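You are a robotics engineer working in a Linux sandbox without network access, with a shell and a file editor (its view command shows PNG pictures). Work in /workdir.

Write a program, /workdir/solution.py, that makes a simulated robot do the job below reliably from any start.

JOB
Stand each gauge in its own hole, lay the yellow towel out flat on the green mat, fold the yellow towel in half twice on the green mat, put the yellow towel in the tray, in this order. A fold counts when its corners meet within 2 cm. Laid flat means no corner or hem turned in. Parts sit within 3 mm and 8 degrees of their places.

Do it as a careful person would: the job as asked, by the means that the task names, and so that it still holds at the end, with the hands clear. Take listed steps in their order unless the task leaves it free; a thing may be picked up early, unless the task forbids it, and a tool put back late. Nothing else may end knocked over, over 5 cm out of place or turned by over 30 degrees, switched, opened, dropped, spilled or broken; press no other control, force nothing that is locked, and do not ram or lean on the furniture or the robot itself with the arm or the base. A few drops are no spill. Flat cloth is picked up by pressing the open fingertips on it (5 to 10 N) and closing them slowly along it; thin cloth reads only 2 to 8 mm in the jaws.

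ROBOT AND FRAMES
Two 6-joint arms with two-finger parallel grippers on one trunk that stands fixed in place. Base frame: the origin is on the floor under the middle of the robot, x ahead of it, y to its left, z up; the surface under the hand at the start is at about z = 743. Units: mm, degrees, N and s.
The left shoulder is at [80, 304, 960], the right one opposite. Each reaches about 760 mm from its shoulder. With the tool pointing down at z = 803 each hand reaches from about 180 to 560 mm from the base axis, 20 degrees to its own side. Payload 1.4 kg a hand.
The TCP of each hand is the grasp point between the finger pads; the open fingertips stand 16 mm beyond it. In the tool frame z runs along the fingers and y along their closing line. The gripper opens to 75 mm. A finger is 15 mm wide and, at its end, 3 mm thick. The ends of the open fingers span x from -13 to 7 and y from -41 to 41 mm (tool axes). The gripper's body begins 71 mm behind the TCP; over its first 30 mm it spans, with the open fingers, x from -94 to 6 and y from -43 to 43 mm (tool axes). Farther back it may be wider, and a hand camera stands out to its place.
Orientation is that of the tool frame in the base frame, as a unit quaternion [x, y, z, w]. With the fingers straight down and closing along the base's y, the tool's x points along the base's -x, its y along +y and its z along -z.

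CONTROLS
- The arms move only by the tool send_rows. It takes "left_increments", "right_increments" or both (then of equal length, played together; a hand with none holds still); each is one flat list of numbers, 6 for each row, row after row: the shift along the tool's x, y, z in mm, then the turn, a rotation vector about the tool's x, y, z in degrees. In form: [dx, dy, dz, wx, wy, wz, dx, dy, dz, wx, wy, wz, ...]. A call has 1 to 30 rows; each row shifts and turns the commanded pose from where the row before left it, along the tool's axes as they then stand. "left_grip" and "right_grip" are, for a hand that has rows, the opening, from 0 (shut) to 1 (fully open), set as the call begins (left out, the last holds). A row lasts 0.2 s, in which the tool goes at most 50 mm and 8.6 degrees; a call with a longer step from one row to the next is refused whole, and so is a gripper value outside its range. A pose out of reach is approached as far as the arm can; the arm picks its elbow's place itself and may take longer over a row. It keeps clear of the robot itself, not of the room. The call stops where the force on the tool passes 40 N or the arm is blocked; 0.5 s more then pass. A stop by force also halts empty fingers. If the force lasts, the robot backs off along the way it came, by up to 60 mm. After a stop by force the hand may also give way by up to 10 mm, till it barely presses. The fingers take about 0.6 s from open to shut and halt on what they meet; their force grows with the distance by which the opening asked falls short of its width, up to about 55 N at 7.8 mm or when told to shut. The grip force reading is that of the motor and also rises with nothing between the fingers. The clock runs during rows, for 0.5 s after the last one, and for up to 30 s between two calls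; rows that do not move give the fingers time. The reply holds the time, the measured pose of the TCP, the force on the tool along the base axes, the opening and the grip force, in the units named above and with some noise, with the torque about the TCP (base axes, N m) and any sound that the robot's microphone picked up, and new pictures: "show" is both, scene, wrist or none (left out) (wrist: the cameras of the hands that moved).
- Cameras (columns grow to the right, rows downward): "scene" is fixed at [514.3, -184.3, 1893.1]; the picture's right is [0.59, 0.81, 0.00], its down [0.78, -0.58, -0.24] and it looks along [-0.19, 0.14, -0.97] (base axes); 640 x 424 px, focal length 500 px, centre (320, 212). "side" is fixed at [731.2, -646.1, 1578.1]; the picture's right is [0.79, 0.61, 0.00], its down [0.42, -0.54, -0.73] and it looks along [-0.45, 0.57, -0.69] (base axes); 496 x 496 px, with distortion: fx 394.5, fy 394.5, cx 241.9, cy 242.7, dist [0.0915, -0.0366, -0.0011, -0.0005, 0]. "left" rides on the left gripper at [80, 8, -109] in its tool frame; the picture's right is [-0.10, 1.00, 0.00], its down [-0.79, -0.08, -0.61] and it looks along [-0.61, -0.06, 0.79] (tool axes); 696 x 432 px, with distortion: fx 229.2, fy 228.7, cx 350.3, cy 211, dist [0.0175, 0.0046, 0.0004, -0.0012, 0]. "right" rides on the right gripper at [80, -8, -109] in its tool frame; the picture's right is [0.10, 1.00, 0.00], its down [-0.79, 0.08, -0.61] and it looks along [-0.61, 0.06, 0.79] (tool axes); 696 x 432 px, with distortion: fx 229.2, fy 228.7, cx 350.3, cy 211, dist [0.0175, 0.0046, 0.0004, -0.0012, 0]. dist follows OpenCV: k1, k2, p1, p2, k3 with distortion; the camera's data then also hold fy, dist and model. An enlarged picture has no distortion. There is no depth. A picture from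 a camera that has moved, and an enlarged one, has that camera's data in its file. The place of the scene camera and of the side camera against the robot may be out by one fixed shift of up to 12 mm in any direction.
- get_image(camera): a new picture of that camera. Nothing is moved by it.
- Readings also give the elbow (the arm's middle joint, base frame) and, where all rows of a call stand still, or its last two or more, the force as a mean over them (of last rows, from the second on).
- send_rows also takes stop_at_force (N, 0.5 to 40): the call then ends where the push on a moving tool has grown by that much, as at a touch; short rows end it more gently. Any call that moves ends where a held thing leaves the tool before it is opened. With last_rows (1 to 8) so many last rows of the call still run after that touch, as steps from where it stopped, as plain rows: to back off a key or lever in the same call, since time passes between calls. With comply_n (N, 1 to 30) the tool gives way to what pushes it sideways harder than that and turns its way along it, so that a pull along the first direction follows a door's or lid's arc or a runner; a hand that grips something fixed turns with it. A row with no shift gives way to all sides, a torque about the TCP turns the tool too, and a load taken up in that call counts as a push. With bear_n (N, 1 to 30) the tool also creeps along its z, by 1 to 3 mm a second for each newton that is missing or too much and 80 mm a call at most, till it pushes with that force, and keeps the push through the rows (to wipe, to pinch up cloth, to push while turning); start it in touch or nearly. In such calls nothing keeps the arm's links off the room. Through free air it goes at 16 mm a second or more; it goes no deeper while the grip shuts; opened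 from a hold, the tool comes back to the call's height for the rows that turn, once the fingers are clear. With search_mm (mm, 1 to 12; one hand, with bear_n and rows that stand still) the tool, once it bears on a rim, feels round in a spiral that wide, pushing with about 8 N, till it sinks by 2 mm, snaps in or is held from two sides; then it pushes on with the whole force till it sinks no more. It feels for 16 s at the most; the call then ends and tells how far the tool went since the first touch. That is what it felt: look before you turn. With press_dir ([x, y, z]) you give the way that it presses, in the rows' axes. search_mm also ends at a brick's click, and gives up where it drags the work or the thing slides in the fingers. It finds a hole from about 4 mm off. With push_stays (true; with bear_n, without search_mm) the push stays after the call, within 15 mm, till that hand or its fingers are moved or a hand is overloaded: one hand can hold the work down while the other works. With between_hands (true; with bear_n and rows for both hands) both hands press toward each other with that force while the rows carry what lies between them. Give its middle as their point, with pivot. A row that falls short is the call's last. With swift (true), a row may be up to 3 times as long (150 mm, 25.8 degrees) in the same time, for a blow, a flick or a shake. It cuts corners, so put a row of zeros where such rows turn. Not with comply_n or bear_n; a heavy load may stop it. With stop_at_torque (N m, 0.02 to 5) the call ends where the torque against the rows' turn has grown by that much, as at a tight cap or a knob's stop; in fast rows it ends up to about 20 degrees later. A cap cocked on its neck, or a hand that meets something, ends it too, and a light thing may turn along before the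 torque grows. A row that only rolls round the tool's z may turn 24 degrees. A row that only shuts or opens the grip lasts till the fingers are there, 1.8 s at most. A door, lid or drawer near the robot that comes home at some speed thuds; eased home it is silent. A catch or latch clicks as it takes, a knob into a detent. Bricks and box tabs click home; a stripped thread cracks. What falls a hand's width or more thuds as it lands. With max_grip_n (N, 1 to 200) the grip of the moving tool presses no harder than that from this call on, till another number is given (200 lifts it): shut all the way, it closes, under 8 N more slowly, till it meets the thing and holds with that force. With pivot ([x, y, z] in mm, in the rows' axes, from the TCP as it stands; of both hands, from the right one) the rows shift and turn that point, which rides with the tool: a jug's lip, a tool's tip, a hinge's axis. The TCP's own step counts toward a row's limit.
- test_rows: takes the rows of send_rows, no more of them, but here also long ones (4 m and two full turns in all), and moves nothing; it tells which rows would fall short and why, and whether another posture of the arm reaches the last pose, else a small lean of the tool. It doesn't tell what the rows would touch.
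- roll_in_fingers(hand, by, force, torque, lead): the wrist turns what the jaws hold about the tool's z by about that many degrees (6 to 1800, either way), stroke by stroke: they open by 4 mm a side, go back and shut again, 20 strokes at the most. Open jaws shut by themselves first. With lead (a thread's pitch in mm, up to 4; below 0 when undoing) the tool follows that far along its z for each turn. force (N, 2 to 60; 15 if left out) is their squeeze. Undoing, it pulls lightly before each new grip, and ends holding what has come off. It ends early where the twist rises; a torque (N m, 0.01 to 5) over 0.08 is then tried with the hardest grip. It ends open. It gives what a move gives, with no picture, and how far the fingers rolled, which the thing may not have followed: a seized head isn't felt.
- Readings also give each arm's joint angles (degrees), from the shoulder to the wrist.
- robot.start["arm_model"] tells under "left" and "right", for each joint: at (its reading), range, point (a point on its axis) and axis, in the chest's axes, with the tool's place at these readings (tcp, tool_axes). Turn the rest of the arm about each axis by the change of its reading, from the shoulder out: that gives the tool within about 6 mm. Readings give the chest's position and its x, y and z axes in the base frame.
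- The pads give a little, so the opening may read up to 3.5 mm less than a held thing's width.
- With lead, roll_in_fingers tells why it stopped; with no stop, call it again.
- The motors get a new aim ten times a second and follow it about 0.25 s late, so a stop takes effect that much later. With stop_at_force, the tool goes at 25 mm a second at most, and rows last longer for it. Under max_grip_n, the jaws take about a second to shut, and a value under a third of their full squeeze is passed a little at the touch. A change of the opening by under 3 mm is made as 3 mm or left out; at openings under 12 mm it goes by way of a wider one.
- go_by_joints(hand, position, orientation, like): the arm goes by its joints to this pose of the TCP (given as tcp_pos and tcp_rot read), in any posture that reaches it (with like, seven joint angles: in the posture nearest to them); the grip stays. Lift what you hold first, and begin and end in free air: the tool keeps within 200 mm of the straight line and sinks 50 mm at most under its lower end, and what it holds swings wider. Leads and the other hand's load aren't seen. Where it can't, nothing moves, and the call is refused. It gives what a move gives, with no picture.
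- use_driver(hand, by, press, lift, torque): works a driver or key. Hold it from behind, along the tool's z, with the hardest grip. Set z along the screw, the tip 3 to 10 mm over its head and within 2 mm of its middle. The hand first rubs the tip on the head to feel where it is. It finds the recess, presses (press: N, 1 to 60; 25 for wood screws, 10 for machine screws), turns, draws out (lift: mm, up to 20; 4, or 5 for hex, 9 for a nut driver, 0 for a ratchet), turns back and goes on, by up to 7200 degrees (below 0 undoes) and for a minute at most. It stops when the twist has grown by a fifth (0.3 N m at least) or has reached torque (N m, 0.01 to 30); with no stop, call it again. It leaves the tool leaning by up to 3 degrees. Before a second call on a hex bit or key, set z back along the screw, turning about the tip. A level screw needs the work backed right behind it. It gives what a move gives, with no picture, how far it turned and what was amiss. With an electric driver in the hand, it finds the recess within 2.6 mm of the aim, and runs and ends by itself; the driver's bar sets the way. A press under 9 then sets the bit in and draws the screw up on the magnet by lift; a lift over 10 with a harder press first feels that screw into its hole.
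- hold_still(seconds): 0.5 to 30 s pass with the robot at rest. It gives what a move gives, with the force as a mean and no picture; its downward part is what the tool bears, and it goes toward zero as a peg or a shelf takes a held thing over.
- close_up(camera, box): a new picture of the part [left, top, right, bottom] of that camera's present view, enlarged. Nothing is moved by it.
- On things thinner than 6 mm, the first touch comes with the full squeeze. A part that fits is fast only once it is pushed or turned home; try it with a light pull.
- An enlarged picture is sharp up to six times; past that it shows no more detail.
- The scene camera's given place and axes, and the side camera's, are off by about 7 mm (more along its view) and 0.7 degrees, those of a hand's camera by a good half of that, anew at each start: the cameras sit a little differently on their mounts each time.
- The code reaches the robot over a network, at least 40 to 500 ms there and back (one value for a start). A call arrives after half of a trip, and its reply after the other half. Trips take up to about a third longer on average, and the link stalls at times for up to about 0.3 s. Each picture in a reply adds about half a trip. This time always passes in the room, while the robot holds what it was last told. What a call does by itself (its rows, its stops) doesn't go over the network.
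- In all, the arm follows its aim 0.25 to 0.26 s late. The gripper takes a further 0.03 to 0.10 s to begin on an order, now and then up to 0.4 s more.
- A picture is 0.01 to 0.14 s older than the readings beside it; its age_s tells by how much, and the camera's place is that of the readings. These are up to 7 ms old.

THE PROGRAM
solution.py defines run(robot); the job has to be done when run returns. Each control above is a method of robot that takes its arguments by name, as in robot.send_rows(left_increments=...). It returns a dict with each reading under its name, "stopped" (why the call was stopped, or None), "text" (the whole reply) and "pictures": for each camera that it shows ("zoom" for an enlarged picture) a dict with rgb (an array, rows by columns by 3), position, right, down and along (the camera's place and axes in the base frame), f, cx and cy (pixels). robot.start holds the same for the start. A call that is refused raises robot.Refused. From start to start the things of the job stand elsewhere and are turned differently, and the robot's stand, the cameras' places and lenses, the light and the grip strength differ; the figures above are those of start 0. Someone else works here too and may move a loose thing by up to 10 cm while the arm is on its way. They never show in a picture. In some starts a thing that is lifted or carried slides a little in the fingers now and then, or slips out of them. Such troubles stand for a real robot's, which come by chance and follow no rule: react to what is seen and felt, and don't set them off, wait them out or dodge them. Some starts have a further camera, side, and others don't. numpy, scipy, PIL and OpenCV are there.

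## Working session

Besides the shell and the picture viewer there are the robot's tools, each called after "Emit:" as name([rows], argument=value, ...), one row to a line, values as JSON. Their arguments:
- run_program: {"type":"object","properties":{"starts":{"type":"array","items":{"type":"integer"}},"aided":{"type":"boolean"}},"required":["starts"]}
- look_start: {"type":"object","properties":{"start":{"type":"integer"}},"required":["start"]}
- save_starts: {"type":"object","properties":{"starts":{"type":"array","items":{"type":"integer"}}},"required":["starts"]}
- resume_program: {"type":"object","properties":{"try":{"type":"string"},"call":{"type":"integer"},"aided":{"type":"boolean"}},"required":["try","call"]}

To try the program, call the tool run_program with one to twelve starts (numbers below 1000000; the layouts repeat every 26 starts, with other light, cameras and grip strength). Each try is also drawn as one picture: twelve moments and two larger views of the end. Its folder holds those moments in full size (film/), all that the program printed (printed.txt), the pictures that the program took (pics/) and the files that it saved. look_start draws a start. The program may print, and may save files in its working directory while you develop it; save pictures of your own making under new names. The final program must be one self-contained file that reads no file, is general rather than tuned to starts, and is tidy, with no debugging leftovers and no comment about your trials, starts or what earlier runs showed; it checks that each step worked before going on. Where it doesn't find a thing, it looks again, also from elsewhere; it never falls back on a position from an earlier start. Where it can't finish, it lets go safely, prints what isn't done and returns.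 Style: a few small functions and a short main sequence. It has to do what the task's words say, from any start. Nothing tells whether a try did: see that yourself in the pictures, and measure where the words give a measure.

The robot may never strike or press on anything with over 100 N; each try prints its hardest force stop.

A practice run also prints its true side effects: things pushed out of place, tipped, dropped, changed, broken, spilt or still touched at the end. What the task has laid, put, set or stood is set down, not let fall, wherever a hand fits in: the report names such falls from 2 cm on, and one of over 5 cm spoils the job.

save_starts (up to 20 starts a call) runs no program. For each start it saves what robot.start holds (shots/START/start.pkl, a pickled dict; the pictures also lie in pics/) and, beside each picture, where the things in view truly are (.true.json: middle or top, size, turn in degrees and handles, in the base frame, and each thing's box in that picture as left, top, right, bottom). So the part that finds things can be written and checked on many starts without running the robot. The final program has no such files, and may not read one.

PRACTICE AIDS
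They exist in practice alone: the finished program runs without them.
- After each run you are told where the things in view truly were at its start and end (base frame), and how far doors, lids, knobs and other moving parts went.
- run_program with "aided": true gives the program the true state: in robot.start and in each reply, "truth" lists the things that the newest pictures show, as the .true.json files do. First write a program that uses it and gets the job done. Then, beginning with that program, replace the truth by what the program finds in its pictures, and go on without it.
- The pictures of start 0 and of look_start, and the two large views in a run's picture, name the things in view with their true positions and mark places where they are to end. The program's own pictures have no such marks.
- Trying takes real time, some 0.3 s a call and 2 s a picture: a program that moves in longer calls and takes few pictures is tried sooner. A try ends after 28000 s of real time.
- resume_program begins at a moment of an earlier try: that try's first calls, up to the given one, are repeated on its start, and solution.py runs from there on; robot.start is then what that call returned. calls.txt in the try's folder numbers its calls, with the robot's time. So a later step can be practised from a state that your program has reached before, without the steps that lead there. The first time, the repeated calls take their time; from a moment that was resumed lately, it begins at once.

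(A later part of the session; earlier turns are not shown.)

```bash
cd /workdir/src && cat i_fold.py
```

```text
# ---------------------------------------------------------------- folding, and the tray

HANG = (SHORT - OPENING) / 2  # how far the doubled towel hangs below the fingertips
ASKEW, OVERHANG = 17.0, 35.0  # of the doubled towel on the tray's rim: its angle, and how far its end stands in
FROM_HEMS = 66.0  # where that end is taken
TWO_LAYERS = 2.1  # the least that the jaws read on doubled cloth


def placed(place, x, y, up, lean_x=0.0, lean_y=0.0, yaw=0.0, tilt=0.0):
    """The pose with the fingertips at x, y of a place on the mat, and the hand leaning toward its x and its y."""
    return place @ frame((x, y, MAT_Z + up), rot(y=lean_x) @ rot(x=-lean_y)) @ tip_pose((0, 0, 0), yaw, tilt)


def drape(place, y, drag, lowest):
    """The course of fingertips that lower the hanging towel and trail it flat behind them, to end at this place."""
    start = HANG + drag
    course = (start, HANG + 50), (start, HANG + 25), (start - 18, HANG - 3), (HANG - 18, HANG - 20), (30, 36), (0, 11)
    return [(place, x, y, max(up, lowest), -25) for x, up in course]


def place_on_rim(rig, span):
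    """Where the middle between the hands has to be for the doubled towel to end on the tray's rim, with its hems
    outside: so they land on the flat, and are not turned under."""
    yaw = heading(rig.tray[:, 0]) + ASKEW
    x = max(280, rig.mat[0] - MAT_HALF + 25) + span * toward(yaw)[1] + 50 - rig.tray[0, 3]
    wall = apply(rig.tray, (np.clip(x, -40, 75), TRAY_HALF[1], 0))
    return flat(*wall[:2], yaw) @ flat(SHORT / 4 - HANG, span / 2 + 18 - OVERHANG, 0)


def fold_first(rig, towel):
    """Lifts the towel by the ends of its centre line, so that its halves hang together, and lays them on the mat.
    Then it rests their right end on the tray's rim, where a finger can get under both."""
    sheet = Sheet(towel, (SHORT, LONG))
    see_tray(rig)
    ends = {arm: arm.side * (towel.reach(sheet.middle, arm.side * sheet.axes[1]) - 18) for arm in rig.arms}
    span, centre = ends[rig.left] - ends[rig.right], flat(*sheet.middle, sheet.yaw)
    on_mat, on_rim = centre @ flat(345 - sheet.middle[0], 0, 0), place_on_rim(rig, span)
    routes = {}
    for arm, y in ends.items():
        taut = y + 2 * arm.side
        course = [(centre, 0, y, 0), (centre, 0, taut, 15), (centre, 0, taut, SHORT / 2 + 10, -25),
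                  *drape(on_mat, taut, 45, 0), (on_mat, 40, taut, HANG + 40, -25),
                  *drape(on_rim, arm.side * (span / 2 + 1), 60, (TRAY_RIM - MAT_Z + 9) * (arm is rig.right))]
        options = {(tilt, yaw): (arm, [placed(*step, yaw=yaw, tilt=tilt) for step in course])
                   for tilt in range(0, 60, 5) for yaw in (-90, 90)}
        routes[arm] = options[easiest(rig, options)][1]
    pinch(rig, towel, {arm: route[0] for arm, route in routes.items()})
    for part in (slice(1, 4), slice(4, 9), slice(9, 11), slice(11, None)):
        rig.move({arm: route[part] for arm, route in routes.items()}, 70, rest=4)
        if part.start == 4: rig.look('scene'); OUT(' on mat', MEET(), [a.width for a in rig.arms])  #D
    rig.grip(dict.fromkeys(rig.arms, 24), 2)
    rig.move({arm: [carried(arm.pose, -on_rim[:2, 0], *step) for step in ((42, 0, -12), (47, 60, -12))]
              for arm in rig.arms}, 60, rest=0)


def glide(rig, arm, goal):
    """Moves the fingertips to the goal, though they rub on the mat."""
    lag = np.zeros(3)
    for _ in range(3):
        rig.move({arm: [shifted(goal, lag)]}, 40, pressing=True, rest=1)
        left = level((apply(goal, TIP) - tip(arm))[:2], 0)
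        if np.linalg.norm(left) < 4:
            break
        lag = lag + left + 0.5 * UP
    OUT('  glide', left, lag, tip(arm)[2] - apply(goal, TIP)[2])  #D


def scoop_route(edge, course, opening, lean, tilt):
    """The poses that bring the right hand's lower finger in under an edge, along a course of (ahead, up)."""
    return [placed(edge, 0, y, up + tilt / 10, 0, -lean, tilt=tilt) @ frame((0, opening / 2 + 3, 0)) for y, up in course]


def scoop(rig, towel, route, opening, ahead=np.zeros(3)):
    """Follows such a route, and shuts the jaws while they go on ahead."""
    arm = rig.right
    hover(rig, towel, {arm: route[0]}, opening)
    rig.move({arm: route[:-1]}, 40, rest=1)
    glide(rig, arm, route[-1])
    rig.move({arm: [shifted(route[-1], ahead)]}, 20, pressing=True, grips={arm: 0}, max_grip_n=SQUEEZE, rest=7)
    shut_on_cloth(rig, [arm], 2)
    if not has_cloth(arm):
        raise Failed("the fingers missed the towel")
    MARK(' clamped', rig)  #D


def see_corner(rig, guess):
    """The pose of the doubled towel's left corner on its open side, as the right hand's camera sees it."""
    view = rig.look("right", apply(guess, rectangle((70, 100), CLOTH_Z) - (0, 30, 0)))
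    mask = towel_mask(view.rgb)
    KEEP('corner', view)  #D
    towel = None if mask is None else Towel("right", view, mask)
    for corner in sorted(towel.corners, key=lambda corner: dist(corner.at, guess[:2, 3])) if towel else ():
        along = fit_line(np.roll(towel.rim, -corner.index, axis=0)[-90:-20])[1]
        at = corner.at + (view.eye[:2] - corner.at) * 6 / (view.eye[2] - CLOTH_Z)
        if dist(at, guess[:2, 3]) < 70 and along @ guess[:2, 1] > 0.94:
            OUT(' corner', at - guess[:2, 3], heading(along) - 90, 'true', TRUE_AT(flat(*at, heading(along) - 90)))  #D
            return flat(*at, heading(along) - 90)
    raise Failed("the towel's corner was not found")


def flap_route(rig, corner, depth, tilt):
    """The poses that carry the end, held this deep, over to that corner and draw the fingers off it."""
    def route(lean, aside):
        course = (-300, 150, -0.5), (-208, 150, 0), (-165, 125, 0.4), (-100, 55, 0.75), (-depth - 30, 25, 1), (-depth, 10, 1)
        poses = [placed(corner, -FROM_HEMS - 2, y, up, -max(share, 0) * aside, share * lean, tilt=tilt) for y, up, share in course]
        return poses + [poses[-1] @ frame((0, -8, -back)) for back in (0, depth + 20)]

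    options = {(lean, aside): (rig.right, route(lean, aside)) for lean in range(50, 5, -5) for aside in (0, 15)}
    return options[easiest(rig, options)][1]


def fold_second(rig, towel):
    """Takes the doubled towel's end off the rim, draws it toward the tray, and carries it over onto the other end."""
    arm, tray, sheet = rig.right, see_tray(rig), Sheet(towel, (SHORT / 2, LONG))
    out, way = sheet.axes
    inner = sheet.middle - 100 * way
    wall = crossing((inner + (towel.reach(inner, out) - FROM_HEMS) * out, way), (apply(tray, (0, TRAY_HALF[1], 0))[:2], tray[:2, 0]))
    length, edge = towel.reach(wall + 20 * way, way) + 20, flat(*wall, sheet.yaw)
    OUT('SCOOP', 'seen', towel.reach(wall + 20 * way, -way) - 20, 'length', length)  #D
    course = (-70, 22), (-62, 8), (-30, 8), (-19, 15)
    options = {tilt: (arm, scoop_route(edge, course, 60, 45, tilt)) for tilt in range(0, 50, 5)}
    tilt = easiest(rig, options)
    scoop(rig, None, options[tilt][1], 60)
    corner, depth = edge @ flat(FROM_HEMS, min(max(295, rig.mat[1] - wall[1] - 30), length), 0), LONG - length - 35
    rig.move({arm: [shifted(arm.pose, 15 * UP)] + flap_route(rig, corner, depth, tilt)[:2]}, 100)
    route = flap_route(rig, see_corner(rig, corner), depth, tilt)
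    rig.move({arm: route[2:6]}, 70)
    MARK(' laid', rig)  #D
    held = arm.width
    rig.move({arm: route[6:7]}, 60, grips={arm: held + 13}, rest=3)
    rig.move({arm: route[7:] + [above(arm, route[-1], MAT_Z + 100)]}, 60, rest=0)
    if held < TWO_LAYERS:
        raise Failed("a layer slipped out of the jaws")


def put_in_tray(rig, towel):
    """Takes the folded towel by its last fold, and draws it over the rim and across the tray."""
    def route(tilt, x):
        course = (235, 46, 45), (110, 40, 40), (60, 34, 25), (22, 33, 8), (26, 13, 0), (30, 15, 0), (24, 45, 0), (18, 90, 0)
        across = [placed(tray, x, short - TRAY_HALF[1], up, 0, -lean, tilt=tilt) for short, up, lean in course]
        under = scoop_route(edge, ((-12, 6), (-10, 1), (24, 0.5)), 36, 50, tilt)
        return arm, under + [placed(edge, 0, 10, 30, 0, -50, tilt=tilt)] + across

    arm, tray, sheet = rig.right, see_tray(rig), Sheet(towel, (SHORT / 2, LONG / 2))
    if within(tray, towel):
        return
    middle, way = sheet.middle + 8 * sheet.axes[0], sheet.axes[1]
    edge = flat(*(middle - towel.reach(middle, -way) * way), sheet.yaw)
    x = np.clip(apply(inv(tray), edge[:3, 3])[0], -40, 40)
    options = {(tilt, x): route(tilt, x) for tilt in range(0, 65, 5)}
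    poses = options[easiest(rig, options)][1]
    scoop(rig, towel, poses[:3], 36, level(8 * way, 0))
    rig.move({arm: poses[3:9]}, 60)
    MARK(' in', rig, heading(tray[:, 0])); side_look(rig, tray[:2, 3], 20, 110)  #D
    rig.move({arm: poses[9:10]}, 60, grips={arm: arm.width + 13}, rest=3)
    rig.move({arm: poses[10:]}, 60, rest=0)


def oversize(towel, size):
    """By how much the outline is wider and longer than the folded towel should be, each measured near both ends."""
    sheet, half = Sheet(towel, size), np.divide(size, 2)
    over = [[towel.width(sheet.middle + side * (half[1 - k] - 22) * sheet.axes[1 - k], sheet.axes[k]) - size[k]
             for side in (-1, 1)] for k in (0, 1)]
    OUT('FOLDED', size, np.array(over).ravel(), int(sheet.yaw)); MARK(' truly', None, sheet.yaw if size[0] < size[1] else sheet.yaw - 90 * np.sign(sheet.yaw))  #D
    return np.array(over)


def is_halved(rig, towel):
    """Where the doubled towel rises to the rim, it looks shorter than it is."""
    wider, longer = oversize(towel, (SHORT / 2, LONG))
    return np.abs(wider).max() < 10 and np.abs(longer + 7).max() < 16


def is_quartered(rig, towel):
    return np.abs(oversize(towel, (SHORT / 2, LONG / 2))).max() < 8


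def within(tray, towel):
    rim = apply(inv(tray), level(towel.rim, 0))[:, :2]
    OUT('END', rim.min(0), rim.max(0))  #D
    return (np.abs(rim) < TRAY_HALF + 15).all()


def is_in_tray(rig, towel):
    return oversize(towel, (SHORT / 2, LONG / 2)).max() < 15 and within(see_tray(rig), towel)
```

```bash
cd /workdir/src && cat e_gauges.py
```

```text
# ---------------------------------------------------------------- finding the block and the gauges

class Bench:
    """What is known of the block and the gauges: the pose of the block's top, and of each gauge's foot."""

    def __init__(self):
        self.block, self.gauges, self.taken = None, {}, None

    def hole(self, size, depth=0.0):
        return apply(self.block, np.r_[HOLES[size], -depth])

    def seated(self, size):
        return dist(self.gauges[size][:3, 3], self.hole(size, HOLE_DEPTH)) < 5

    def others(self, size):
        return [(other, G) for other, G in self.gauges.items() if other != size]

    def things(self, but=None):
        """What is in the hand's way."""
        things = [(flat(0, 0, 0), (2000, 2000), 0, TABLE_Z - 5), (self.block, BLOCK_HALF, 0, BLOCK_TOP), BEAM[:2] + (10, 892)]
        for size, G in self.others(but):
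            for z, radius in ((0, size / 2), (STEEL_HEIGHT, size / 2), (GAUGE_HEIGHT, HANDLE_RADIUS)):
                p = apply(G, z * UP)
                things.append((flat(p[0], p[1], 0), (0, 0), radius, p[2] + radius * np.hypot(*G[2, :2])))
        return things

    def handles(self, but=None):
        return [handle_body(G) for _, G in self.others(but)]


def upright(G):
    return G[2, 2] > 0.99


def spread(G, reach, step):
    return [shifted(G, (x, y, 0)) for x in range(-reach, reach + 1, step) for y in range(-reach, reach + 1, step)]


def at_height(view, G, z):
    """The gauge moved along the line of sight till its foot is at this height."""
    sight = apply(G, GRIP_HEIGHT * UP) - view.eye
    return shifted(G, sight * (z - G[2, 3]) / sight[2])


def ground(rig, p):
    return MAT_Z if np.abs(p[:2] - rig.mat[:2]).max() < MAT_HALF else TABLE_Z


def over_bench(rig, view, mask, z=TABLE_Z + 45):
    """The parts of a mask that lie over the table to the left of the mat's middle, each with its place."""
    for part in blobs(mask, 20):
        p = view.on_level(np.argwhere(part).mean(0)[::-1], z)[0]
        if abs(p[0] - rig.mat[0]) < MAT_HALF + 80 and 50 < p[1] - rig.mat[1] < 750:
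            yield part, p


def find_block(rig, view):
    for _, p in list(over_bench(rig, view, ndimage.binary_opening(Colours(view.rgb).oak)))[:3]:
        zoom = rig.look("left", column(p, 125, BLOCK_TOP, BLOCK_TOP))
        block, share = search_block(zoom, p, 70, range(0, 360, 4), finger_bodies(rig.left))
        KEEP('block', zoom, block); OUT('block', share, block[:3, 3], heading(block[:, 0]), TRUE_BLOCK(block))  #D
        if share > 0.55:
            return block


def on_its_support(rig, view, G, size, bench):
    """Where on the line of sight the gauge can stand: in a hole, on the block or beside it."""
    sight = unit(apply(G, GRIP_HEIGHT * UP) - view.eye)
    for hole in sorted(HOLES, key=lambda hole: hole != size):
        foot = bench.hole(hole, HOLE_DEPTH)
        if np.linalg.norm(np.cross(foot + GRIP_HEIGHT * UP - view.eye, sight)) < (4.5 if hole == size else 2.5):
            return frame(foot)
    beside = at_height(view, G, TABLE_Z)[:3, 3]
    on_block = (np.abs(apply(inv(bench.block), beside)[:2]) < BLOCK_HALF).all()
    return frame(at_height(view, G, BLOCK_TOP if on_block else ground(rig, beside))[:3, 3])


def find_gauges(rig, view, bench):
    """Looks closely at each red thing that is not known yet, and reads its number. Gives the places of the rest."""
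    red, rest = Colours(view.rgb).red & ~covered(view, bench.handles()), []
    while any(over_bench(rig, view, red)):
        part, p = next(over_bench(rig, view, red))
        zoom = rig.look("left", column(p, 30, TABLE_Z + 10, TABLE_Z + 85))
        G, share = fit_gauge(zoom, spread(flat(p[0], p[1], 0, TABLE_Z), 24, 3), (5, 5, 6, 0.3, 0.3),
                             bench.handles() + finger_bodies(rig.left), 0.4)
        scores = read_number(zoom, G)
        size, handle = list(HOLES)[scores.argmax()], covered(view, [handle_body(G)])
        KEEP('gauge', size, zoom, G)  #D
        OUT('gauge', size, share, scores.max(), G[:3, 3], TRUE_GAUGE(size, on_its_support(rig, zoom, G, size, bench)))  #D
        if share > 0.4 and scores.max() > 0.76 and size not in bench.gauges and (handle & part).any():
            bench.gauges[size] = on_its_support(rig, zoom, G, size, bench)
            red &= ~ndimage.binary_dilation(handle)
        else:
            rest.append(view.on_level(np.argwhere(part).mean(0)[::-1], TABLE_Z + 15)[0])
            red &= ~part
    return rest


def gauge_along(middle, axis):
    """The pose of a gauge, from the middle of its handle and the way its top points."""
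    side = unit(np.cross(axis, UP))
    return frame(middle - 44 * axis, np.c_[np.cross(side, axis), side, axis])


def middle_from(views, poses, weights):
    """The middle of a handle from several views, each of which is least sure along its line of sight."""
    middles = [apply(G, 44 * UP) for G in poses]
    sights = [unit(middle - view.eye) for view, middle in zip(views, middles)]
    sure = [weight * (np.eye(3) - 0.93 * np.outer(sight, sight)) for weight, sight in zip(weights, sights)]
    return np.linalg.solve(sum(sure), sum(A @ middle for A, middle in zip(sure, middles)))


def find_fallen(rig, bench, p):
    """The pose of a gauge that lies or leans near p, from two close views; None if there is no such gauge."""
    arm, views, fits = rig.left, [], []
    for side in (1, -1):
        over = p[:2] + np.array([0, side * 45]) @ rot(z=-arm.bearing(p))[:2, :2]
        over = arm.base[:2] + unit(over - arm.base[:2]) * np.clip(dist(over, arm.base[:2]) - 10, 230, 520)
        rig.swing({arm: arm.upright(np.r_[over, 900], arm.bearing(p))}, grips={arm: 75})
        view = rig.look("left", column(p, 65, TABLE_Z, BLOCK_TOP + 20))
        parts = blobs(Colours(view.rgb).red & ~covered(view, bench.handles()), 200)
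        if not parts:
            return None
        middle = view.on_level(np.argwhere(parts[0]).mean(0)[::-1], p[2])[0]
        guesses = [[gauge_along(middle, np.r_[toward(a + b), 0]) for b in range(0, 60, 10)] for a in range(0, 360, 60)]
        views.append(view)
        fits.append(max((fit_gauge(view, some, (4, 4, 4, 10, 10), bench.handles()) for some in guesses), key=lambda fit: fit[1]))
    for _ in range(2):
        poses = [G for G, _ in fits]
        G = gauge_along(middle_from(views, poses, (1, 1)), unit(sum(G[:3, 2] for G in poses)))
        fits = [fit_gauge(view, [G], (2, 2, 2, 2, 2), bench.handles()) for view in views]
    for view in views: KEEP('fallen', view, G)  #D
    OUT('fallen', np.array([f[1] for f in fits]), apply(G, 31 * UP), G[:3, 2], [(t['centre'], t['tilt'], t['yaw']) for n, t in NOW['truth'].items() if t.get('tilt', 0) > 5])  #D
    if min(share for _, share in fits) < 0.45 or upright(G):
        return None
    return gauge_along(apply(G, 44 * UP), unit(G[:3, 2] * [1, 1, 0.3])) if abs(G[2, 2]) < 0.35 else G


def survey(rig):
    """Looks over the bench from one place after another till the block and all the gauges are found."""
    bench, arm, odd = Bench(), rig.left, []
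    near, middle = rig.mat[0] - MAT_HALF, rig.mat[1] + 430
    for k, (x, y, z, yaw, tilt) in enumerate(((80, 0, 1010, 0, 0), (190, 0, 1000, 0, 20), (130, -130, 980, 35, 15),
                                              (130, 100, 980, -30, 15), (250, -20, 960, 0, 35), (50, -60, 960, 20, 0))):
        rig.swing({arm: arm.upright((near + x, middle + y, z), yaw, tilt)}, grips={arm: 75})
        view = rig.look("left")
        KEEP('survey', view)  #D
        if bench.block is None:
            bench.block = find_block(rig, view)
        if bench.block is not None:
            odd = find_gauges(rig, view, bench) + odd
        while k >= 2 and odd and len(bench.gauges) < len(HOLES):
            p = odd.pop()
            odd = [other for other in odd if dist(other, p) > 25]
            G = find_fallen(rig, bench, p)
            if G is not None:
                missing = [size for size in HOLES if size not in bench.gauges]
                bench.gauges[min(missing, key=lambda size: abs(TABLE_Z + size / 2 - G[2, 3]))] = G
        if len(bench.gauges) == len(HOLES):
            break
    if bench.block is None:
        raise Failed("the block was not found")
    return bench


# ---------------------------------------------------------------- planning the hand's poses

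GAUGE_ROUNDS = 14
SIGHT = np.array([(80 * t, 8 * t, -109 * t, 8) for t in np.arange(0.2, 0.9, 0.1)])
TIP_CORNERS = np.array([(x, y, 16) for x in (-13, 7) for y in (-18, 18)])


def above(arm, T, z):
    """The pose over T at this height, drawn back as far as the arm's reach demands."""
    back = -np.r_[toward(arm.bearing(T[:3, 3])), 0]
    poses = [shifted(T, (z - T[2, 3]) * UP + by * back) for by in range(0, 30, 4)]
    return max(poses, key=lambda T: min(arm.margin(T), 8))


def off_table(T):
    """The pose drawn back along the fingers till their tips are clear of the table."""
    return T @ frame(max(MAT_Z - 1 - apply(T, TIP_CORNERS)[:, 2].min(), 0) / T[2, 2] * UP)


def room(arm, T, things):
    """How easily the hand gets to this pose and up from it: 10 at best, and below 0 it doesn't."""
    spare = min(arm.margin(T, shifted(T, 35 * UP)) - 1, 10)
    if spare < 0:
        return spare - 15
    return min(spare, 2 * clearance(T, things) - 8, max(clearance(T, things[1:], SIGHT), 0) + 5)


def best_of(arm, poses, things, also=lambda T: T):
    """The easiest of these poses for the hand, with its worth."""
    worths = [min(room(arm, T, things), room(arm, also(T), things)) - np.abs(arm.joints(T)[4:]).sum() / 80 for T in poses]
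    return max(worths), poses[int(np.argmax(worths))]


def grips_on(G, tilt):
    """The ways to hold a gauge by its handle at this angle to it."""
    poses = [G @ tool(GRIP_HEIGHT * UP, yaw, tilt) for yaw in range(0, 360, 10)]
    return [off_table(T) for T in poses if T[2, 2] < -0.3 and dist(off_table(T)[:3, 3], T[:3, 3]) < 13.5]


def leaning(T, way):
    """Where the hand is while the gauge that it would seat from T leans on the hole's rim."""
    foot = T[:3, 3] - GRIP_HEIGHT * UP
    return frame(foot + HOLE_DEPTH * UP, rot(*(9 * way * T[:3, 1]))) @ frame(-foot) @ T


def plan_seating(arm, bench, size):
    """Poses of one tilt for taking a standing gauge and for seating it, and which way it is to lean at the rim.

    Gives None if the gauge had better be moved to a free place first."""
    things, options = bench.things(but=size), []
    for tilt in (0, 10, 20, 30, 35, 40, 45, 50, 55, 58):
        taking, take = best_of(arm, grips_on(bench.gauges[size], tilt), things)
        for way in (1, -1):
            seats = grips_on(frame(bench.hole(size, HOLE_DEPTH)), tilt)
            seating, seat = best_of(arm, seats, things, lambda T: leaning(T, way))
            less = abs(tilt - 30) / 12 + 3 * (way < 0)
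            options.append((min(taking, seating) - less, seating - less, take, seat, way))
    best = max(options, key=lambda option: option[0])
    OUT('worth', best[0], max(option[1] for option in options), 'tilt', np.degrees(np.arccos(-best[2][2, 2])), best[4])  #D
    return best[2:] if best[0] > min(max(option[1] for option in options) - 4, 0) else None


def free_places(rig, bench, size):
    """For a near, a middling and a far reach, the place on the table that is clearest of everything."""
    for reach in (340, 420, 500):
        places = [np.r_[rig.left.base[:2] + reach * toward(a), 0] for a in range(-50, 41, 4)]
        places = [p for p in places if 150 < p[1] - rig.mat[1] < 520 and abs(p[1] - rig.mat[1] - MAT_HALF) > 30
                  and p[0] > rig.mat[0] - MAT_HALF + 50]
        gaps = [clearance(frame(p + 750 * UP), bench.things(but=size)[1:], np.zeros((1, 4))) for p in places]
        if places and (max(gaps) > 45 or reach == 420):
            p = places[int(np.argmax(gaps))]
            yield p + ground(rig, p) * UP


def plan_aside(rig, bench, size, held, places):
    """Where to set a held gauge down: upright if the grip allows, else lying with its top toward the robot."""
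    arm, things = rig.left, bench.things(but=size)
    worth, T = best_of(arm, [flat(*p[:2], yaw, p[2]) @ inv(held) for p in places for yaw in range(0, 360, 15)], things)
    if worth > 0:
        return worth, T
    tops = [(p, arm.bearing(p) + 180 + turn) for p in places[:2] for turn in (-55, -30, 0, 30, 55)]
    lying = [flat(*p[:2], yaw, p[2] + size / 2) @ twist([0, 0, 0, 0, 90, 0]) for p, yaw in tops]
    poses = [G @ flat(0, 0, roll) @ inv(held) for G in lying for roll in range(0, 360, 10)]
    other, U = best_of(arm, [U for U in poses if U[2, 2] < -0.5] + [T], things)
    return (worth, T) if other < worth + 3 else (min(other, 0) - 1, U)


def plan_righting(rig, bench, size):
    """The pose for taking a gauge so that it can be set down in the best way."""
    G, places, options = bench.gauges[size], list(free_places(rig, bench, size)), []
    for tilt in (0, 20, 35, 45, 52, 60, 75, 90, 110, -35, -45, -52, -60, -75, -90, -110):
        if grips_on(G, tilt):
            worth, T = best_of(rig.left, grips_on(G, tilt), bench.things(but=size))
            options.append((min(worth, plan_aside(rig, bench, size, inv(T) @ G, places)[0]) if worth > -3 else worth, T))
    OUT('righting', np.array([o[0] for o in options]))  #D
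    worth, T = max(options, key=lambda option: option[0])
    if worth < -12:
        raise Failed(f"gauge {size} is out of reach")
    return T


# ---------------------------------------------------------------- moving the gauges

def take_gauge(rig, bench, size, T):
    """Takes the gauge by its handle and lifts it."""
    arm, G, others = rig.left, bench.gauges[size], bench.handles(but=size)
    grip, sway, arm.command = inv(G) @ T, (0.3, 0.3) if upright(G) else (2, 2), None
    rig.swing({arm: above(arm, T, max(T[2, 3] + 75, 865))}, grips={arm: 42 if upright(G) else 32})
    over = rig.look("left", column(apply(G, 40 * UP), 40, G[2, 3], apply(G, GAUGE_HEIGHT * UP)[2]))
    seen, share = fit_gauge(over, spread(G, 15, 3), (6, 6, 4, *sway), others)
    G = shifted(G, apply(seen, 44 * UP) - apply(G, 44 * UP))
    KEEP('over', size, over, seen); OUT('over', share, TRUE_GAUGE(size, G))  #D
    if share < 0.45:
        raise Failed(f"gauge {size} is no longer where it was seen")
    for speed in (100, 40, 40, 40):
        rig.move({arm: [off_table(G @ grip)]}, speed)
        view = rig.look("left", apply(G, column((0, 0), 20, 15, 72)))
        guesses = [near for z in (-3, 0, 3) for near in spread(shifted(G, z * UP), 6, 3)]
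        found, share = fit_gauge(view, guesses, (5, 5, 5, *sway), others + finger_bodies(arm))
        if share > 0.5:
            G = shifted(G, middle_from((over, view), (seen, found), (0.05, 1)) - apply(G, 44 * UP))
        KEEP('around', size, view, found); OUT(' around', share, TRUE_GAUGE(size, G), 'mono', TRUE_GAUGE(size, found)[4:-7], 'off', off_table(G @ grip)[:3, 3] - arm.at)  #D
        if dist(off_table(G @ grip)[:3, 3], arm.at) < 3:
            break
    held = inv(arm.pose) @ G
    held[1, 3] -= apply(held, GRIP_HEIGHT * UP)[1]
    rig.grip({arm: 0}, 1, max_grip_n=200)
    OUT(' width', arm.width)  #D
    if not 11 < arm.width < 17:
        raise Failed(f"the fingers missed gauge {size}")
    bench.taken, arm.held, arm.load = size, held, 0.1 + size ** 2 / 720
    rig.move({arm: [above(arm, arm.pose, 885)]}, 150, rest=0)


def let_go(rig):
    """Opens the fingers and draws the hand up."""
    arm = rig.left
    rig.grip({arm: 32}, 1)
    arm.held, arm.load = None, 0.0
    rig.move({arm: [above(arm, arm.pose, max(arm.at[2] + 30, 875))]}, 150, rest=0)


def see_held(arm, view, hiding):
    """Corrects the pose of the gauge in the hand, which may have slid or turned about the pads."""
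    G, hiding = arm.pose @ arm.held, hiding + finger_bodies(arm)
    found, share = fit_gauge(view, [G], (0.7, 0.7, 1.5, 0.2, 0.2), hiding)
    if share < 0.6:
        slides = [arm.pose @ twist([x, 0, z, 0, turn, 0]) @ arm.held for x in (-6, 0, 6) for z in (-6, 0, 6)
                  for turn in range(-15, 16, 5)]
        again, better = fit_gauge(view, slides, (2, 2, 2, 3, 3), hiding)
        OUT('  slid?', share, better, (inv(arm.pose) @ again - arm.held)[:3, 3], rotvec(again[:3, :3] @ G[:3, :3].T))  #D
        found, share = (again, better) if better > share + 0.15 else (found, share)
    if share > 0.55:
        arm.held = inv(arm.pose) @ found
    return share


def set_aside(rig, bench, size):
    arm = rig.left
    rig.move({arm: [above(arm, arm.pose, max(arm.at[2], 900))]}, 100)
    see_held(arm, rig.look("left", apply(arm.pose @ arm.held, column((0, 0), 25, 10, 72))), [])
    _, T = plan_aside(rig, bench, size, arm.held, list(free_places(rig, bench, size)))
    rig.swing({arm: above(arm, T, 900)})
    rig.move({arm: [shifted(T, 12 * UP)]}, 100)
    arm.load = -1.0
    rig.move({arm: [shifted(T, -5 * UP)]}, 15, pressing=True)
    OUT('aside', arm.at - T[:3, 3], (T @ arm.held)[:3, 2], tg(size) and (tg(size)['centre'], tg(size)['tilt']))  #D
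    let_go(rig)


def see_gauge_and_hole(rig, bench, size, search=False):
    """Places the block and the gauge in the hand from one picture. Tells whether the block was made out."""
    arm = rig.left
    view = rig.look("left", np.vstack([column(bench.hole(size), 55, BLOCK_TOP, BLOCK_TOP),
                                       apply(arm.pose @ arm.held, circle(12, 70))]))
    was = arm.held  #D
    see_held(arm, view, [])
    hiding = finger_bodies(arm) + [steel_body(G, other) for other, G in bench.others(size) + [(size, arm.pose @ arm.held)]
                                   if abs(G[2, 3] - BLOCK_TOP + HOLE_DEPTH) > 6 or other == size]
    block, share = (search_block(view, bench.block[:2, 3], 14, [heading(bench.block[:, 0])], hiding) if search
                    else fit_block(view, bench.block, hiding))
    KEEP('both', size, view, block, arm.pose @ arm.held); OUT('  both', share, TRUE_BOTH(size, block, arm.pose @ arm.held, rig.left), 'moved', (inv(was) @ arm.held)[:3, 3])  #D
    if share > 0.5:
        for other, G in bench.others(size):
            if bench.seated(other):
                bench.gauges[other] = block @ inv(bench.block) @ G
        bench.block = block
    return share > 0.5


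def seat_gauge(rig, bench, size, yaw, way):
    """Sets the gauge's leading edge into its hole, feels it forward and stands it up. Tells whether it went in."""
    arm, ahead, weight = rig.left, way * np.r_[toward(yaw), 0], rig.left.load
    lean = 0.6 * np.degrees(np.arccos(size / (size + 1)))
    start, end = (-6 * ahead, 4 * ahead) if way > 0 else (-2 * ahead, 11 * ahead)

    def hand(offset, lean):
        axis = unit(bench.block[:3, 2] + np.tan(np.radians(lean)) * ahead)
        side = unit(np.cross(axis, ahead))
        G = frame(bench.hole(size) + offset, np.c_[np.cross(side, axis), side, axis])
        return G @ flat(0, 0, 90 * way - heading(arm.held[1])) @ inv(arm.held)

    rig.move({arm: [hand(20 * UP - 12 * way * ahead, lean)]}, 100)
    see_gauge_and_hole(rig, bench, size)
    for k in range(4):
        T, foot = hand(start, lean), arm.held[:3, 3]
        hover = shifted(T, 4 * UP - 6 * unit(apply(T, foot) - apply(T, arm.mount[:3, 3])))
        off = apply(hover, foot) - apply(arm.pose, foot)
        if k and abs(off @ np.cross(UP, ahead)) < 1.5 and np.linalg.norm(off) < 4.5:
            break
        rig.move({arm: [hover]}, 40)
        see_gauge_and_hole(rig, bench, size)
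    rig.move({arm: [hand(start, lean), hand(start - 5 * UP, lean)]}, 15, pressing=True, rest=0)
    rig.move({arm: [hand(end - 10 * UP, lean)]}, 5, wiggle=1.0, pressing=True, rest=0)
    arm.load = -1.5
    rig.move({arm: [hand(end / 3 - 14 * UP, lean / 3), hand(-22 * UP, 0)]}, 15, wiggle=1.0, pressing=True)
    arm.load = weight
    seen = see_gauge_and_hole(rig, bench, size)
    depth = (bench.hole(size) - apply(arm.pose, arm.held[:3, 3]))[2]
    OUT('RESULT', size, 'depth', depth, 'true', TRUE_DEPTH(size), 'looks', k)  #D
    return depth > (11 if seen else 15)


def move_gauge(rig, bench, size, plan):
    """Brings one gauge into its hole."""
    arm = rig.left
    OUT('GAUGE', size)  #D
    take, seat, way = plan
    take_gauge(rig, bench, size, take)
    for _ in range(3):
        rig.swing({arm: above(arm, seat, 876)})
        if not see_gauge_and_hole(rig, bench, size, search=True):
            raise Failed("the block is no longer where it was seen")
        if seat_gauge(rig, bench, size, heading(seat[:, 1]) - 90, way):
            bench.gauges[size] = frame(bench.hole(size, HOLE_DEPTH))
            return let_go(rig)
        rig.move({arm: [above(arm, arm.pose, arm.at[2] + 25)]}, 50, rest=0)
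    raise Failed(f"gauge {size} would not go into its hole")


def draw_block_nearer(rig, bench):
    """While the farthest hole is beyond easy reach, hooks the shut fingers into the middle hole and pulls a little."""
    arm, origin = rig.left, bench.block[:3, 3]
    for _ in range(3):
        far = max((bench.hole(size, HOLE_DEPTH) for size in HOLES), key=lambda p: dist(p[:2], arm.base[:2]))
        left = 40 - dist(origin, bench.block[:3, 3])
        if left < 6 or arm.margin(leaning(tool(far + GRIP_HEIGHT * UP, arm.bearing(far), 58), 1)) > 6:
            break
        back = -np.r_[toward(arm.bearing(far)), 0]
        T = arm.upright(bench.hole(36, -2) + 8 * back, arm.bearing(far), 35)
        rig.swing({arm: above(arm, T, 860)}, grips={arm: 0})
        rig.move({arm: [shifted(T, 20 * UP)]}, 100)
        arm.load = -4.0
        rig.move({arm: [T, shifted(T, (left + 4) * back)]}, 30, pressing=True)
        arm.load = 0.0
        rig.move({arm: [shifted(T, left * back + z * UP) for z in (25, 90)]}, 60, rest=0)
        bench = survey(rig)
        OUT('DRAWN', origin - bench.block[:3, 3])  #D
    return bench


def move_gauges(rig, bench):
    """Seats the loose gauges, the farthest hole first. One that is askew or hard to take goes to a free place."""
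    arm, loose = rig.left, [size for size in bench.gauges if not bench.seated(size)]
    askew = [size for size in loose if not upright(bench.gauges[size]) or bench.gauges[size][2, 3] > TABLE_Z + 6]
    OUT('SURVEY', sorted(bench.gauges), 'loose', loose, 'askew', askew)  #D
    for size in askew[:1] or sorted(loose, key=lambda size: -dist(bench.hole(size)[:2], arm.base[:2])):
        plan = None if askew else plan_seating(arm, bench, size)
        if plan is None:
            take_gauge(rig, bench, size, plan_righting(rig, bench, size))
            set_aside(rig, bench, size)
            return
        move_gauge(rig, bench, size, plan)


def free_hand(rig, bench):
    """After any trouble: sets down a gauge that is still held, and takes the hand up."""
    arm = rig.left
    if arm.held is not None and arm.width > 9:
        set_aside(rig, bench, bench.taken)
    elif arm.held is not None or arm.at[2] < 855:
        let_go(rig)


def stand_gauges(rig):
    """Works on the gauges till a new look over the bench shows each of them in its hole."""
    bench = None
    for _ in range(GAUGE_ROUNDS):
        with suppress(*TROUBLE):
          with TELL('GTROUBLE'):  #D
            free_hand(rig, bench)
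            bench = survey(rig) if bench else draw_block_nearer(rig, survey(rig))
            if len(bench.gauges) == len(HOLES) and all(map(bench.seated, HOLES)):
                rig.block = bench.block
                return
            move_gauges(rig, bench)
    free_hand(rig, bench)
    raise Failed("not all the gauges stand in their holes")
```

```bash
cd /workdir/src && cat dev.py y0.py y4.py z0.py z8.py z3.py c_plan.py; cat ../ed1.py ../u4.py
```

```text
import pickle, time
np.set_printoptions(precision=1, suppress=True, linewidth=200)
LOG = []
NOW = {}
def DEBUG(*a):
    print('[%s]' % NOW.get('t'), *[round(float(x), 2) if isinstance(x, (float, np.floating)) else x for x in a], flush=True)
class Spy:
    def __init__(s, robot):
        s.r = robot; s.start = robot.start; s.Refused = robot.Refused; s.n = 0; s.t0 = time.time()
        NOW['truth'] = {t['name']: t for t in robot.start.get('truth') or []}
    def __getattr__(s, name):
        def f(**k):
            r = getattr(s.r, name)(**k); s.n += 1
            if 'time' in r: NOW['reply'] = r
            NOW['t'] = '%d %.0fs' % (s.n, NOW.get('reply', {}).get('time', 0))
            NOW['truth'].update({t['name']: t for t in r.get('truth') or []})
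            if r.get('stopped'): DEBUG('STOPPED', r['stopped'])
            for key in r:
                if 'sound' in key or 'heard' in key: DEBUG('NOTE', key, r[key])
            return r
        return f
def KEEP(tag, *things):
    LOG.append((tag, NOW.get('t'), things, dict(NOW.get('truth', {}))))
def DUMP():
    def plain(o):
        if isinstance(o, View):
            d = dict(o.__dict__); d['rgb'] = cv2.imencode('.jpg', o.rgb, [cv2.IMWRITE_JPEG_QUALITY, 97, cv2.IMWRITE_JPEG_SAMPLING_FACTOR, cv2.IMWRITE_JPEG_SAMPLING_FACTOR_444])[1]; d['_view'] = 1; return d
        if isinstance(o, (tuple, list)): return [plain(x) for x in o]
        return o
    pickle.dump(plain(LOG), open('log.pkl', 'wb')); pickle.dump(MOVES, open('moves.pkl', 'wb'))
def LOAD(run):
    def back(o):
        if isinstance(o, dict) and '_view' in o:
            v = View.__new__(View); v.__dict__.update(o); v.rgb = cv2.imdecode(o['rgb'], 1); return v
        if isinstance(o, list): return [back(x) for x in o]
        return o
    return back(pickle.load(open(run + '/log.pkl', 'rb')))
import contextlib
@contextlib.contextmanager
def TELL(tag):
    try: yield
    except Exception as e:
        import traceback
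        OUT(tag, type(e).__name__, str(e)[:70], [(f.name, f.lineno) for f in traceback.extract_tb(e.__traceback__)][2:5])
        if not isinstance(e, Failed): DEBUG('ODD', repr(e)[:100], [(f.name, f.lineno) for f in traceback.extract_tb(e.__traceback__)][-3:])
        raise
job = globals().get('run')
def run(robot):
    spy = Spy(robot)
    try: main(spy)
    except Exception as e:
        import traceback; print('CRASH', repr(e)[:150], [(f.name, f.lineno) for f in traceback.extract_tb(e.__traceback__)][-3:])
    finally:
        DUMP(); print('real', round(time.time() - spy.t0), 'cpu', round(time.process_time()))
def START():
    import os, re
    return int(re.search(r'start(\d+)', os.getcwd()).group(1))
def RIG(robot):
    """a calibrated rig, from the saved state when resuming"""
    import os
    f = '/workdir/state/%d.pkl' % START()
    if robot.start['time'] > 0.5 and os.path.exists(f):
        rig = pickle.load(open(f, 'rb'))
        R = Rig.__new__(Rig); R.robot = robot
        def view(d): v = View.__new__(View); v.__dict__.update(d); return v
        def arm(d): a = Arm.__new__(Arm); a.__dict__.update(d); a.read(robot.start); a.command = None; a.load = 0.0; a.sag = a.sag * 0; return a
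        R.__dict__.update(rig['rest']); R.plain = {k: view(d) for k, d in rig['plain'].items()}
        R.left, R.right = R.arms = [arm(d) for d in rig['arms']]
        return R
    if robot.start['time'] > 0.5:
        now = robot.start; robot.start = pickle.load(open('/workdir/shots/%d/start.pkl' % START(), 'rb'))
        R = Rig(robot); [a.read(now) for a in R.arms]
    else: R = Rig(robot)
    calibrate(R); SAVE(R)
    return R
def SAVE(R):
  with suppress(Exception):
    rest = {k: v for k, v in R.__dict__.items() if k not in ('robot', 'left', 'right', 'arms', 'plain')}
    pickle.dump(dict(rest=rest, plain={k: v.__dict__ for k, v in R.plain.items()}, arms=[a.__dict__ for a in R.arms]), open('/workdir/state/%d.pkl' % START(), 'wb'))
MOVES = []
def DEBUG_MOVE(arm, path, rest, pressing):
    if rest and not pressing: MOVES.append((arm.name, np.array(path), arm.q, arm.usual.copy(), (arm.forward(arm.q) - arm.forward(path[-1]))[:3, 3], arm.command, arm.run.copy()))


NAMES = dict(zip('sixteen twenty twenty-four twenty-eight thirty-two thirty-six forty'.split(), range(16, 41, 4)))
def tg(size): return ([t for n, t in NOW['truth'].items() if 'gauge' in n and NAMES[n.split()[0]] == size] + [None])[0]
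def truth_block():
    b = NOW['truth']['oak block']
    return flat(*b['centre'][:2], b['yaw'], 770)
def OUT(*a):
    print('[%s]' % NOW.get('t'), *[round(float(x), 2) if isinstance(x, (float, np.floating)) else x for x in a], file=open('out.txt', 'a'))
def tfoot(s):
    t = tg(s); return np.r_[t['centre'][:2], t['centre'][2] - 31]
def TRUE_BLOCK(B):
    if 'oak block' not in NOW['truth']: return ''
    T = truth_block(); return 'err %s %.1f' % (B[:3, 3] - T[:3, 3], wrap(heading(B[:, 0]) - heading(T[:, 0])))
def TRUE_GAUGE(size, G):
    if not tg(size): return ''
    return 'err %s tilt %s' % (apply(G, 31 * UP) - tg(size)['centre'], tg(size)['tilt'])
def TRUE_BOTH(size, B, G, arm):
    ax = rot(z=90 - heading(arm.pose[:, 1])); s = 'foot %s lean %s' % (ax @ (G[:3, 3] - apply(B, np.r_[HOLES[size], 0])), np.degrees(ax @ G[:3, 2])[:2])
    if not tg(size): return s
    tr = np.array(tg(size)['centre']) - apply(truth_block(), np.r_[HOLES[size], 0]) - G[:3, 2] * 31
    return s + ' true %s tilt %s' % (ax @ tr, tg(size)['tilt'])
def TRUE_DEPTH(size):
    return 801 - tg(size)['centre'][2] if tg(size) else ''
BACK = 3; ROUNDS = 7


def TC():
    t = NOW['truth'].get('yellow towel'); return None if t is None else np.array(t['own_corners'])
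def TRUE_TOWEL(towel):
    C = TC()
    if C is None: return OUT('TOWEL', towel.open)
    OUT('TOWEL', towel.open, NOW['truth']['yellow towel']['lies_open'], C.astype(int).tolist(), [int(dist(C[i], C[(i + 1) % 4])) for i in range(4)])
def TRUE_CORNER(T):
    C = TC()
    if C is None: return ''
    d = dist(C[:, :2], apply(T, TIP)[:2]); return 'c%d:%.0f' % (d.argmin(), d.min())
def TRUTH(rig, tag):
    if TC() is not None: rig.look('scene'); OUT(' ' + tag, TC().astype(int).tolist())
def SHEET(sheet):
    C = TC(); more = ''
    if C is not None:
        near = [C[dist(C[:, :2], c).argmin()] for c in sheet.corners]
        more = 'true in %s z %s' % (np.array([int((c - n[:2]) @ o) for c, n, o in zip(sheet.corners, near, sheet.outward)]), np.array([int(n[2] - 744) for n in near]))
    OUT(' sheet', sheet.middle.astype(int), int(sheet.yaw), 'short', sheet.short.astype(int), 'blunt', sheet.blunt.astype(int), 'off', int(sheet.off.min()), int(sheet.off.max()), more)
def MEET():
    C = TC()
    if C is None: return ''
    return {'%d%d' % (i, j): (int(dist(C[i], C[j])), (C[i] - C[j]).astype(int).tolist()) for i in range(4) for j in range(i) if dist(C[i], C[j]) < 100}
def tipview(rig, arm, tag='tip', r=45):
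    KEEP(tag, '%.1f' % arm.width, rig.look(arm.name, apply(arm.pose, np.array([[0, -r, 16], [0, r, 16], [0, 0, -25]]))))
def side_look(rig, p, hang, r=150):
    KEEP('hang', rig.look('side' if 'side' in rig.fixed else 'scene', np.array([np.r_[p + d, z] for d in ((-r, -r), (r, r), (r, -r), (-r, r)) for z in (743, 743 + hang)])))
def TRUE_TRAY(T):
    t = NOW['truth'].get('tray')
    return '' if t is None else 'err %s' % (T[:2, 3] - np.array(t.get('top', t.get('centre')))[:2])
def POP():
    L = open('/workdir/queue.txt').read().splitlines(); open('/workdir/queue.txt', 'w').write('\n'.join(L[1:]))
    return eval(L[0]) if L and L[0].strip() else {}

P = dict(dx=6, dy=9, xoff=8, depth=24, ahead=8)
def TRUE_AT(F):
    C = TC()
    if C is None: return ''
    return apply(inv(F), C[np.argsort(dist(C[:, :2], F[:2, 3]))[:2]])[:, :2].astype(int).tolist()
def MARK(tag, rig, yaw=None):
    if TC() is None: return
    if rig: rig.look('scene')
    C = TC()
    if yaw is not None: P['yaw'] = yaw
    if dist(C[:, None], C).max() > 300: P['m'] = np.argsort(-C[:, 1])[:2]
    if 'm' not in P: P['m'] = np.argsort(C[:, 2])[:2]
    m = C[P['m']].mean(0); D = (C - m * (1, 1, 0) - (0, 0, 744)) @ rot(z=P.get('yaw', 0))
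    order = sorted(P['m'], key=lambda k: C[k, 2]); order += sorted(set(range(4)) - set(order), key=lambda k: C[k, 2])
    OUT(tag, 'max', int(dist(C[:, None], C).max()), D[order].astype(int).tolist(), m[:2].astype(int), rig.right.width if rig else '')

def HELD(rig, arm):
    if TC() is None: return
    p = tip(arm); v = rig.look(arm.name, np.array([np.r_[p[:2] + d, 744] for d in ((-55, -55), (55, 55), (55, -55), (-55, 55))]))
    C = TC(); k = dist(C[:, :2], p[:2]).argmin()
    KEEP('held', 'c%d z%d' % (k, C[k, 2] - 744), v, C[k])
def MID(rig):
    if TC() is None: return
    rig.look('scene'); OUT(' wiped', damage())
def damage():
    C = TC(); ideal = np.array([(-135, -195), (135, -195), (135, 195), (-135, 195)], float)
    best = None
    for s in (1, -1):
        I = ideal * (s, 1)
        f = least_squares(lambda x: (apply(flat(*x), level(I, 0))[:, :2] - C[:, :2]).ravel(), np.r_[C[:, :2].mean(0), heading(C[3] - C[0] + C[2] - C[1]) - 90], loss='soft_l1', f_scale=2)
        if best is None or f.cost < best.cost: best = f
    return np.linalg.norm(best.fun.reshape(4, 2), axis=1).astype(int).tolist(), (C[:, 2] - 744).astype(int).tolist()

def main(robot):
    P['limit'] = 800
    job(robot)

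TOWEL_ROUNDS = 40
def main(robot):
    P['limit'] = 620; q = POP(); P.update(q); OUT(q)
    rig = RIG(robot); rig.block = truth_block(); rig.tray = None
    see_tray(rig)
    lay_fold_and_stow(rig, ['gauges'])


def main(robot):
    rig = RIG(robot)
    try: stand_gauges(rig); DEBUG('DONE')
    except Failed as e: DEBUG('FAILED', e)


# ---------------------------------------------------------------- the block and the gauges

HOLES = {40: (-48, 25), 36: (2, 25), 32: (50, 25), 28: (-58, -24), 24: (-17, -24), 20: (22, -24), 16: (59, -24)}
BLOCK_HALF, BLOCK_TOP, HOLE_DEPTH = np.array([80.0, 53.0]), 770.0, 18.0
GAUGE_HEIGHT, STEEL_HEIGHT, HANDLE_RADIUS, GRIP_HEIGHT = 62.0, 23.0, 7.5, 52.0
def sub(f, a, b, n=1):
    s = open('src/' + f).read()
    assert s.count(a) >= 1, (f, a)
    assert n == 0 or s.count(a) == n, (f, a, s.count(a))
    open('src/' + f, 'w').write(s.replace(a, b))
import lib,sys,glob,numpy as np,cv2
lib.use('a_core.py','b_calib.py','c_plan.py','d_see.py','e_gauges.py','g_see.py','h_hold.py','i_fold.py','j_main.py','dev.py','y0.py','y4.py')
run=sys.argv[1]; ims=[]; S=380
for s,k in eval(sys.argv[2]):
    L=[e for e in LOAD('runs/%s_start%d'%(run,s)) if e[0]=='towel']; v=L[k][2][0]; C=np.array(L[k][3]['yellow towel']['own_corners'])
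    c=np.array(L[k][3]['yellow towel']['centre'][:2]); h=135
    im=v.from_above(v.rgb,c,h,748,2*h/S)[:S,:S]
    im=np.ascontiguousarray(im.transpose(1,0,2)[::-1,::-1,::-1])
    for i,p in enumerate(C):
        p=v.on_level(v.pixels(p[None]),748)[0]
        q=(int(S-(p[1]-c[1]+h)*S/2/h),int(S-(p[0]-c[0]+h)*S/2/h)); cv2.circle(im,q,1,(255,0,0),-1)
    cv2.putText(im,'%d:%d  %d'%(s,k,dist(C[:,None],C).max()),(5,15),0,0.5,(0,0,255),2); ims.append(im[:300])
n=4
while len(ims)%n: ims.append(ims[0]*0)
cv2.imwrite('v/a.png',np.vstack([np.hstack(ims[i:i+n]) for i in range(0,len(ims),n)]))
```

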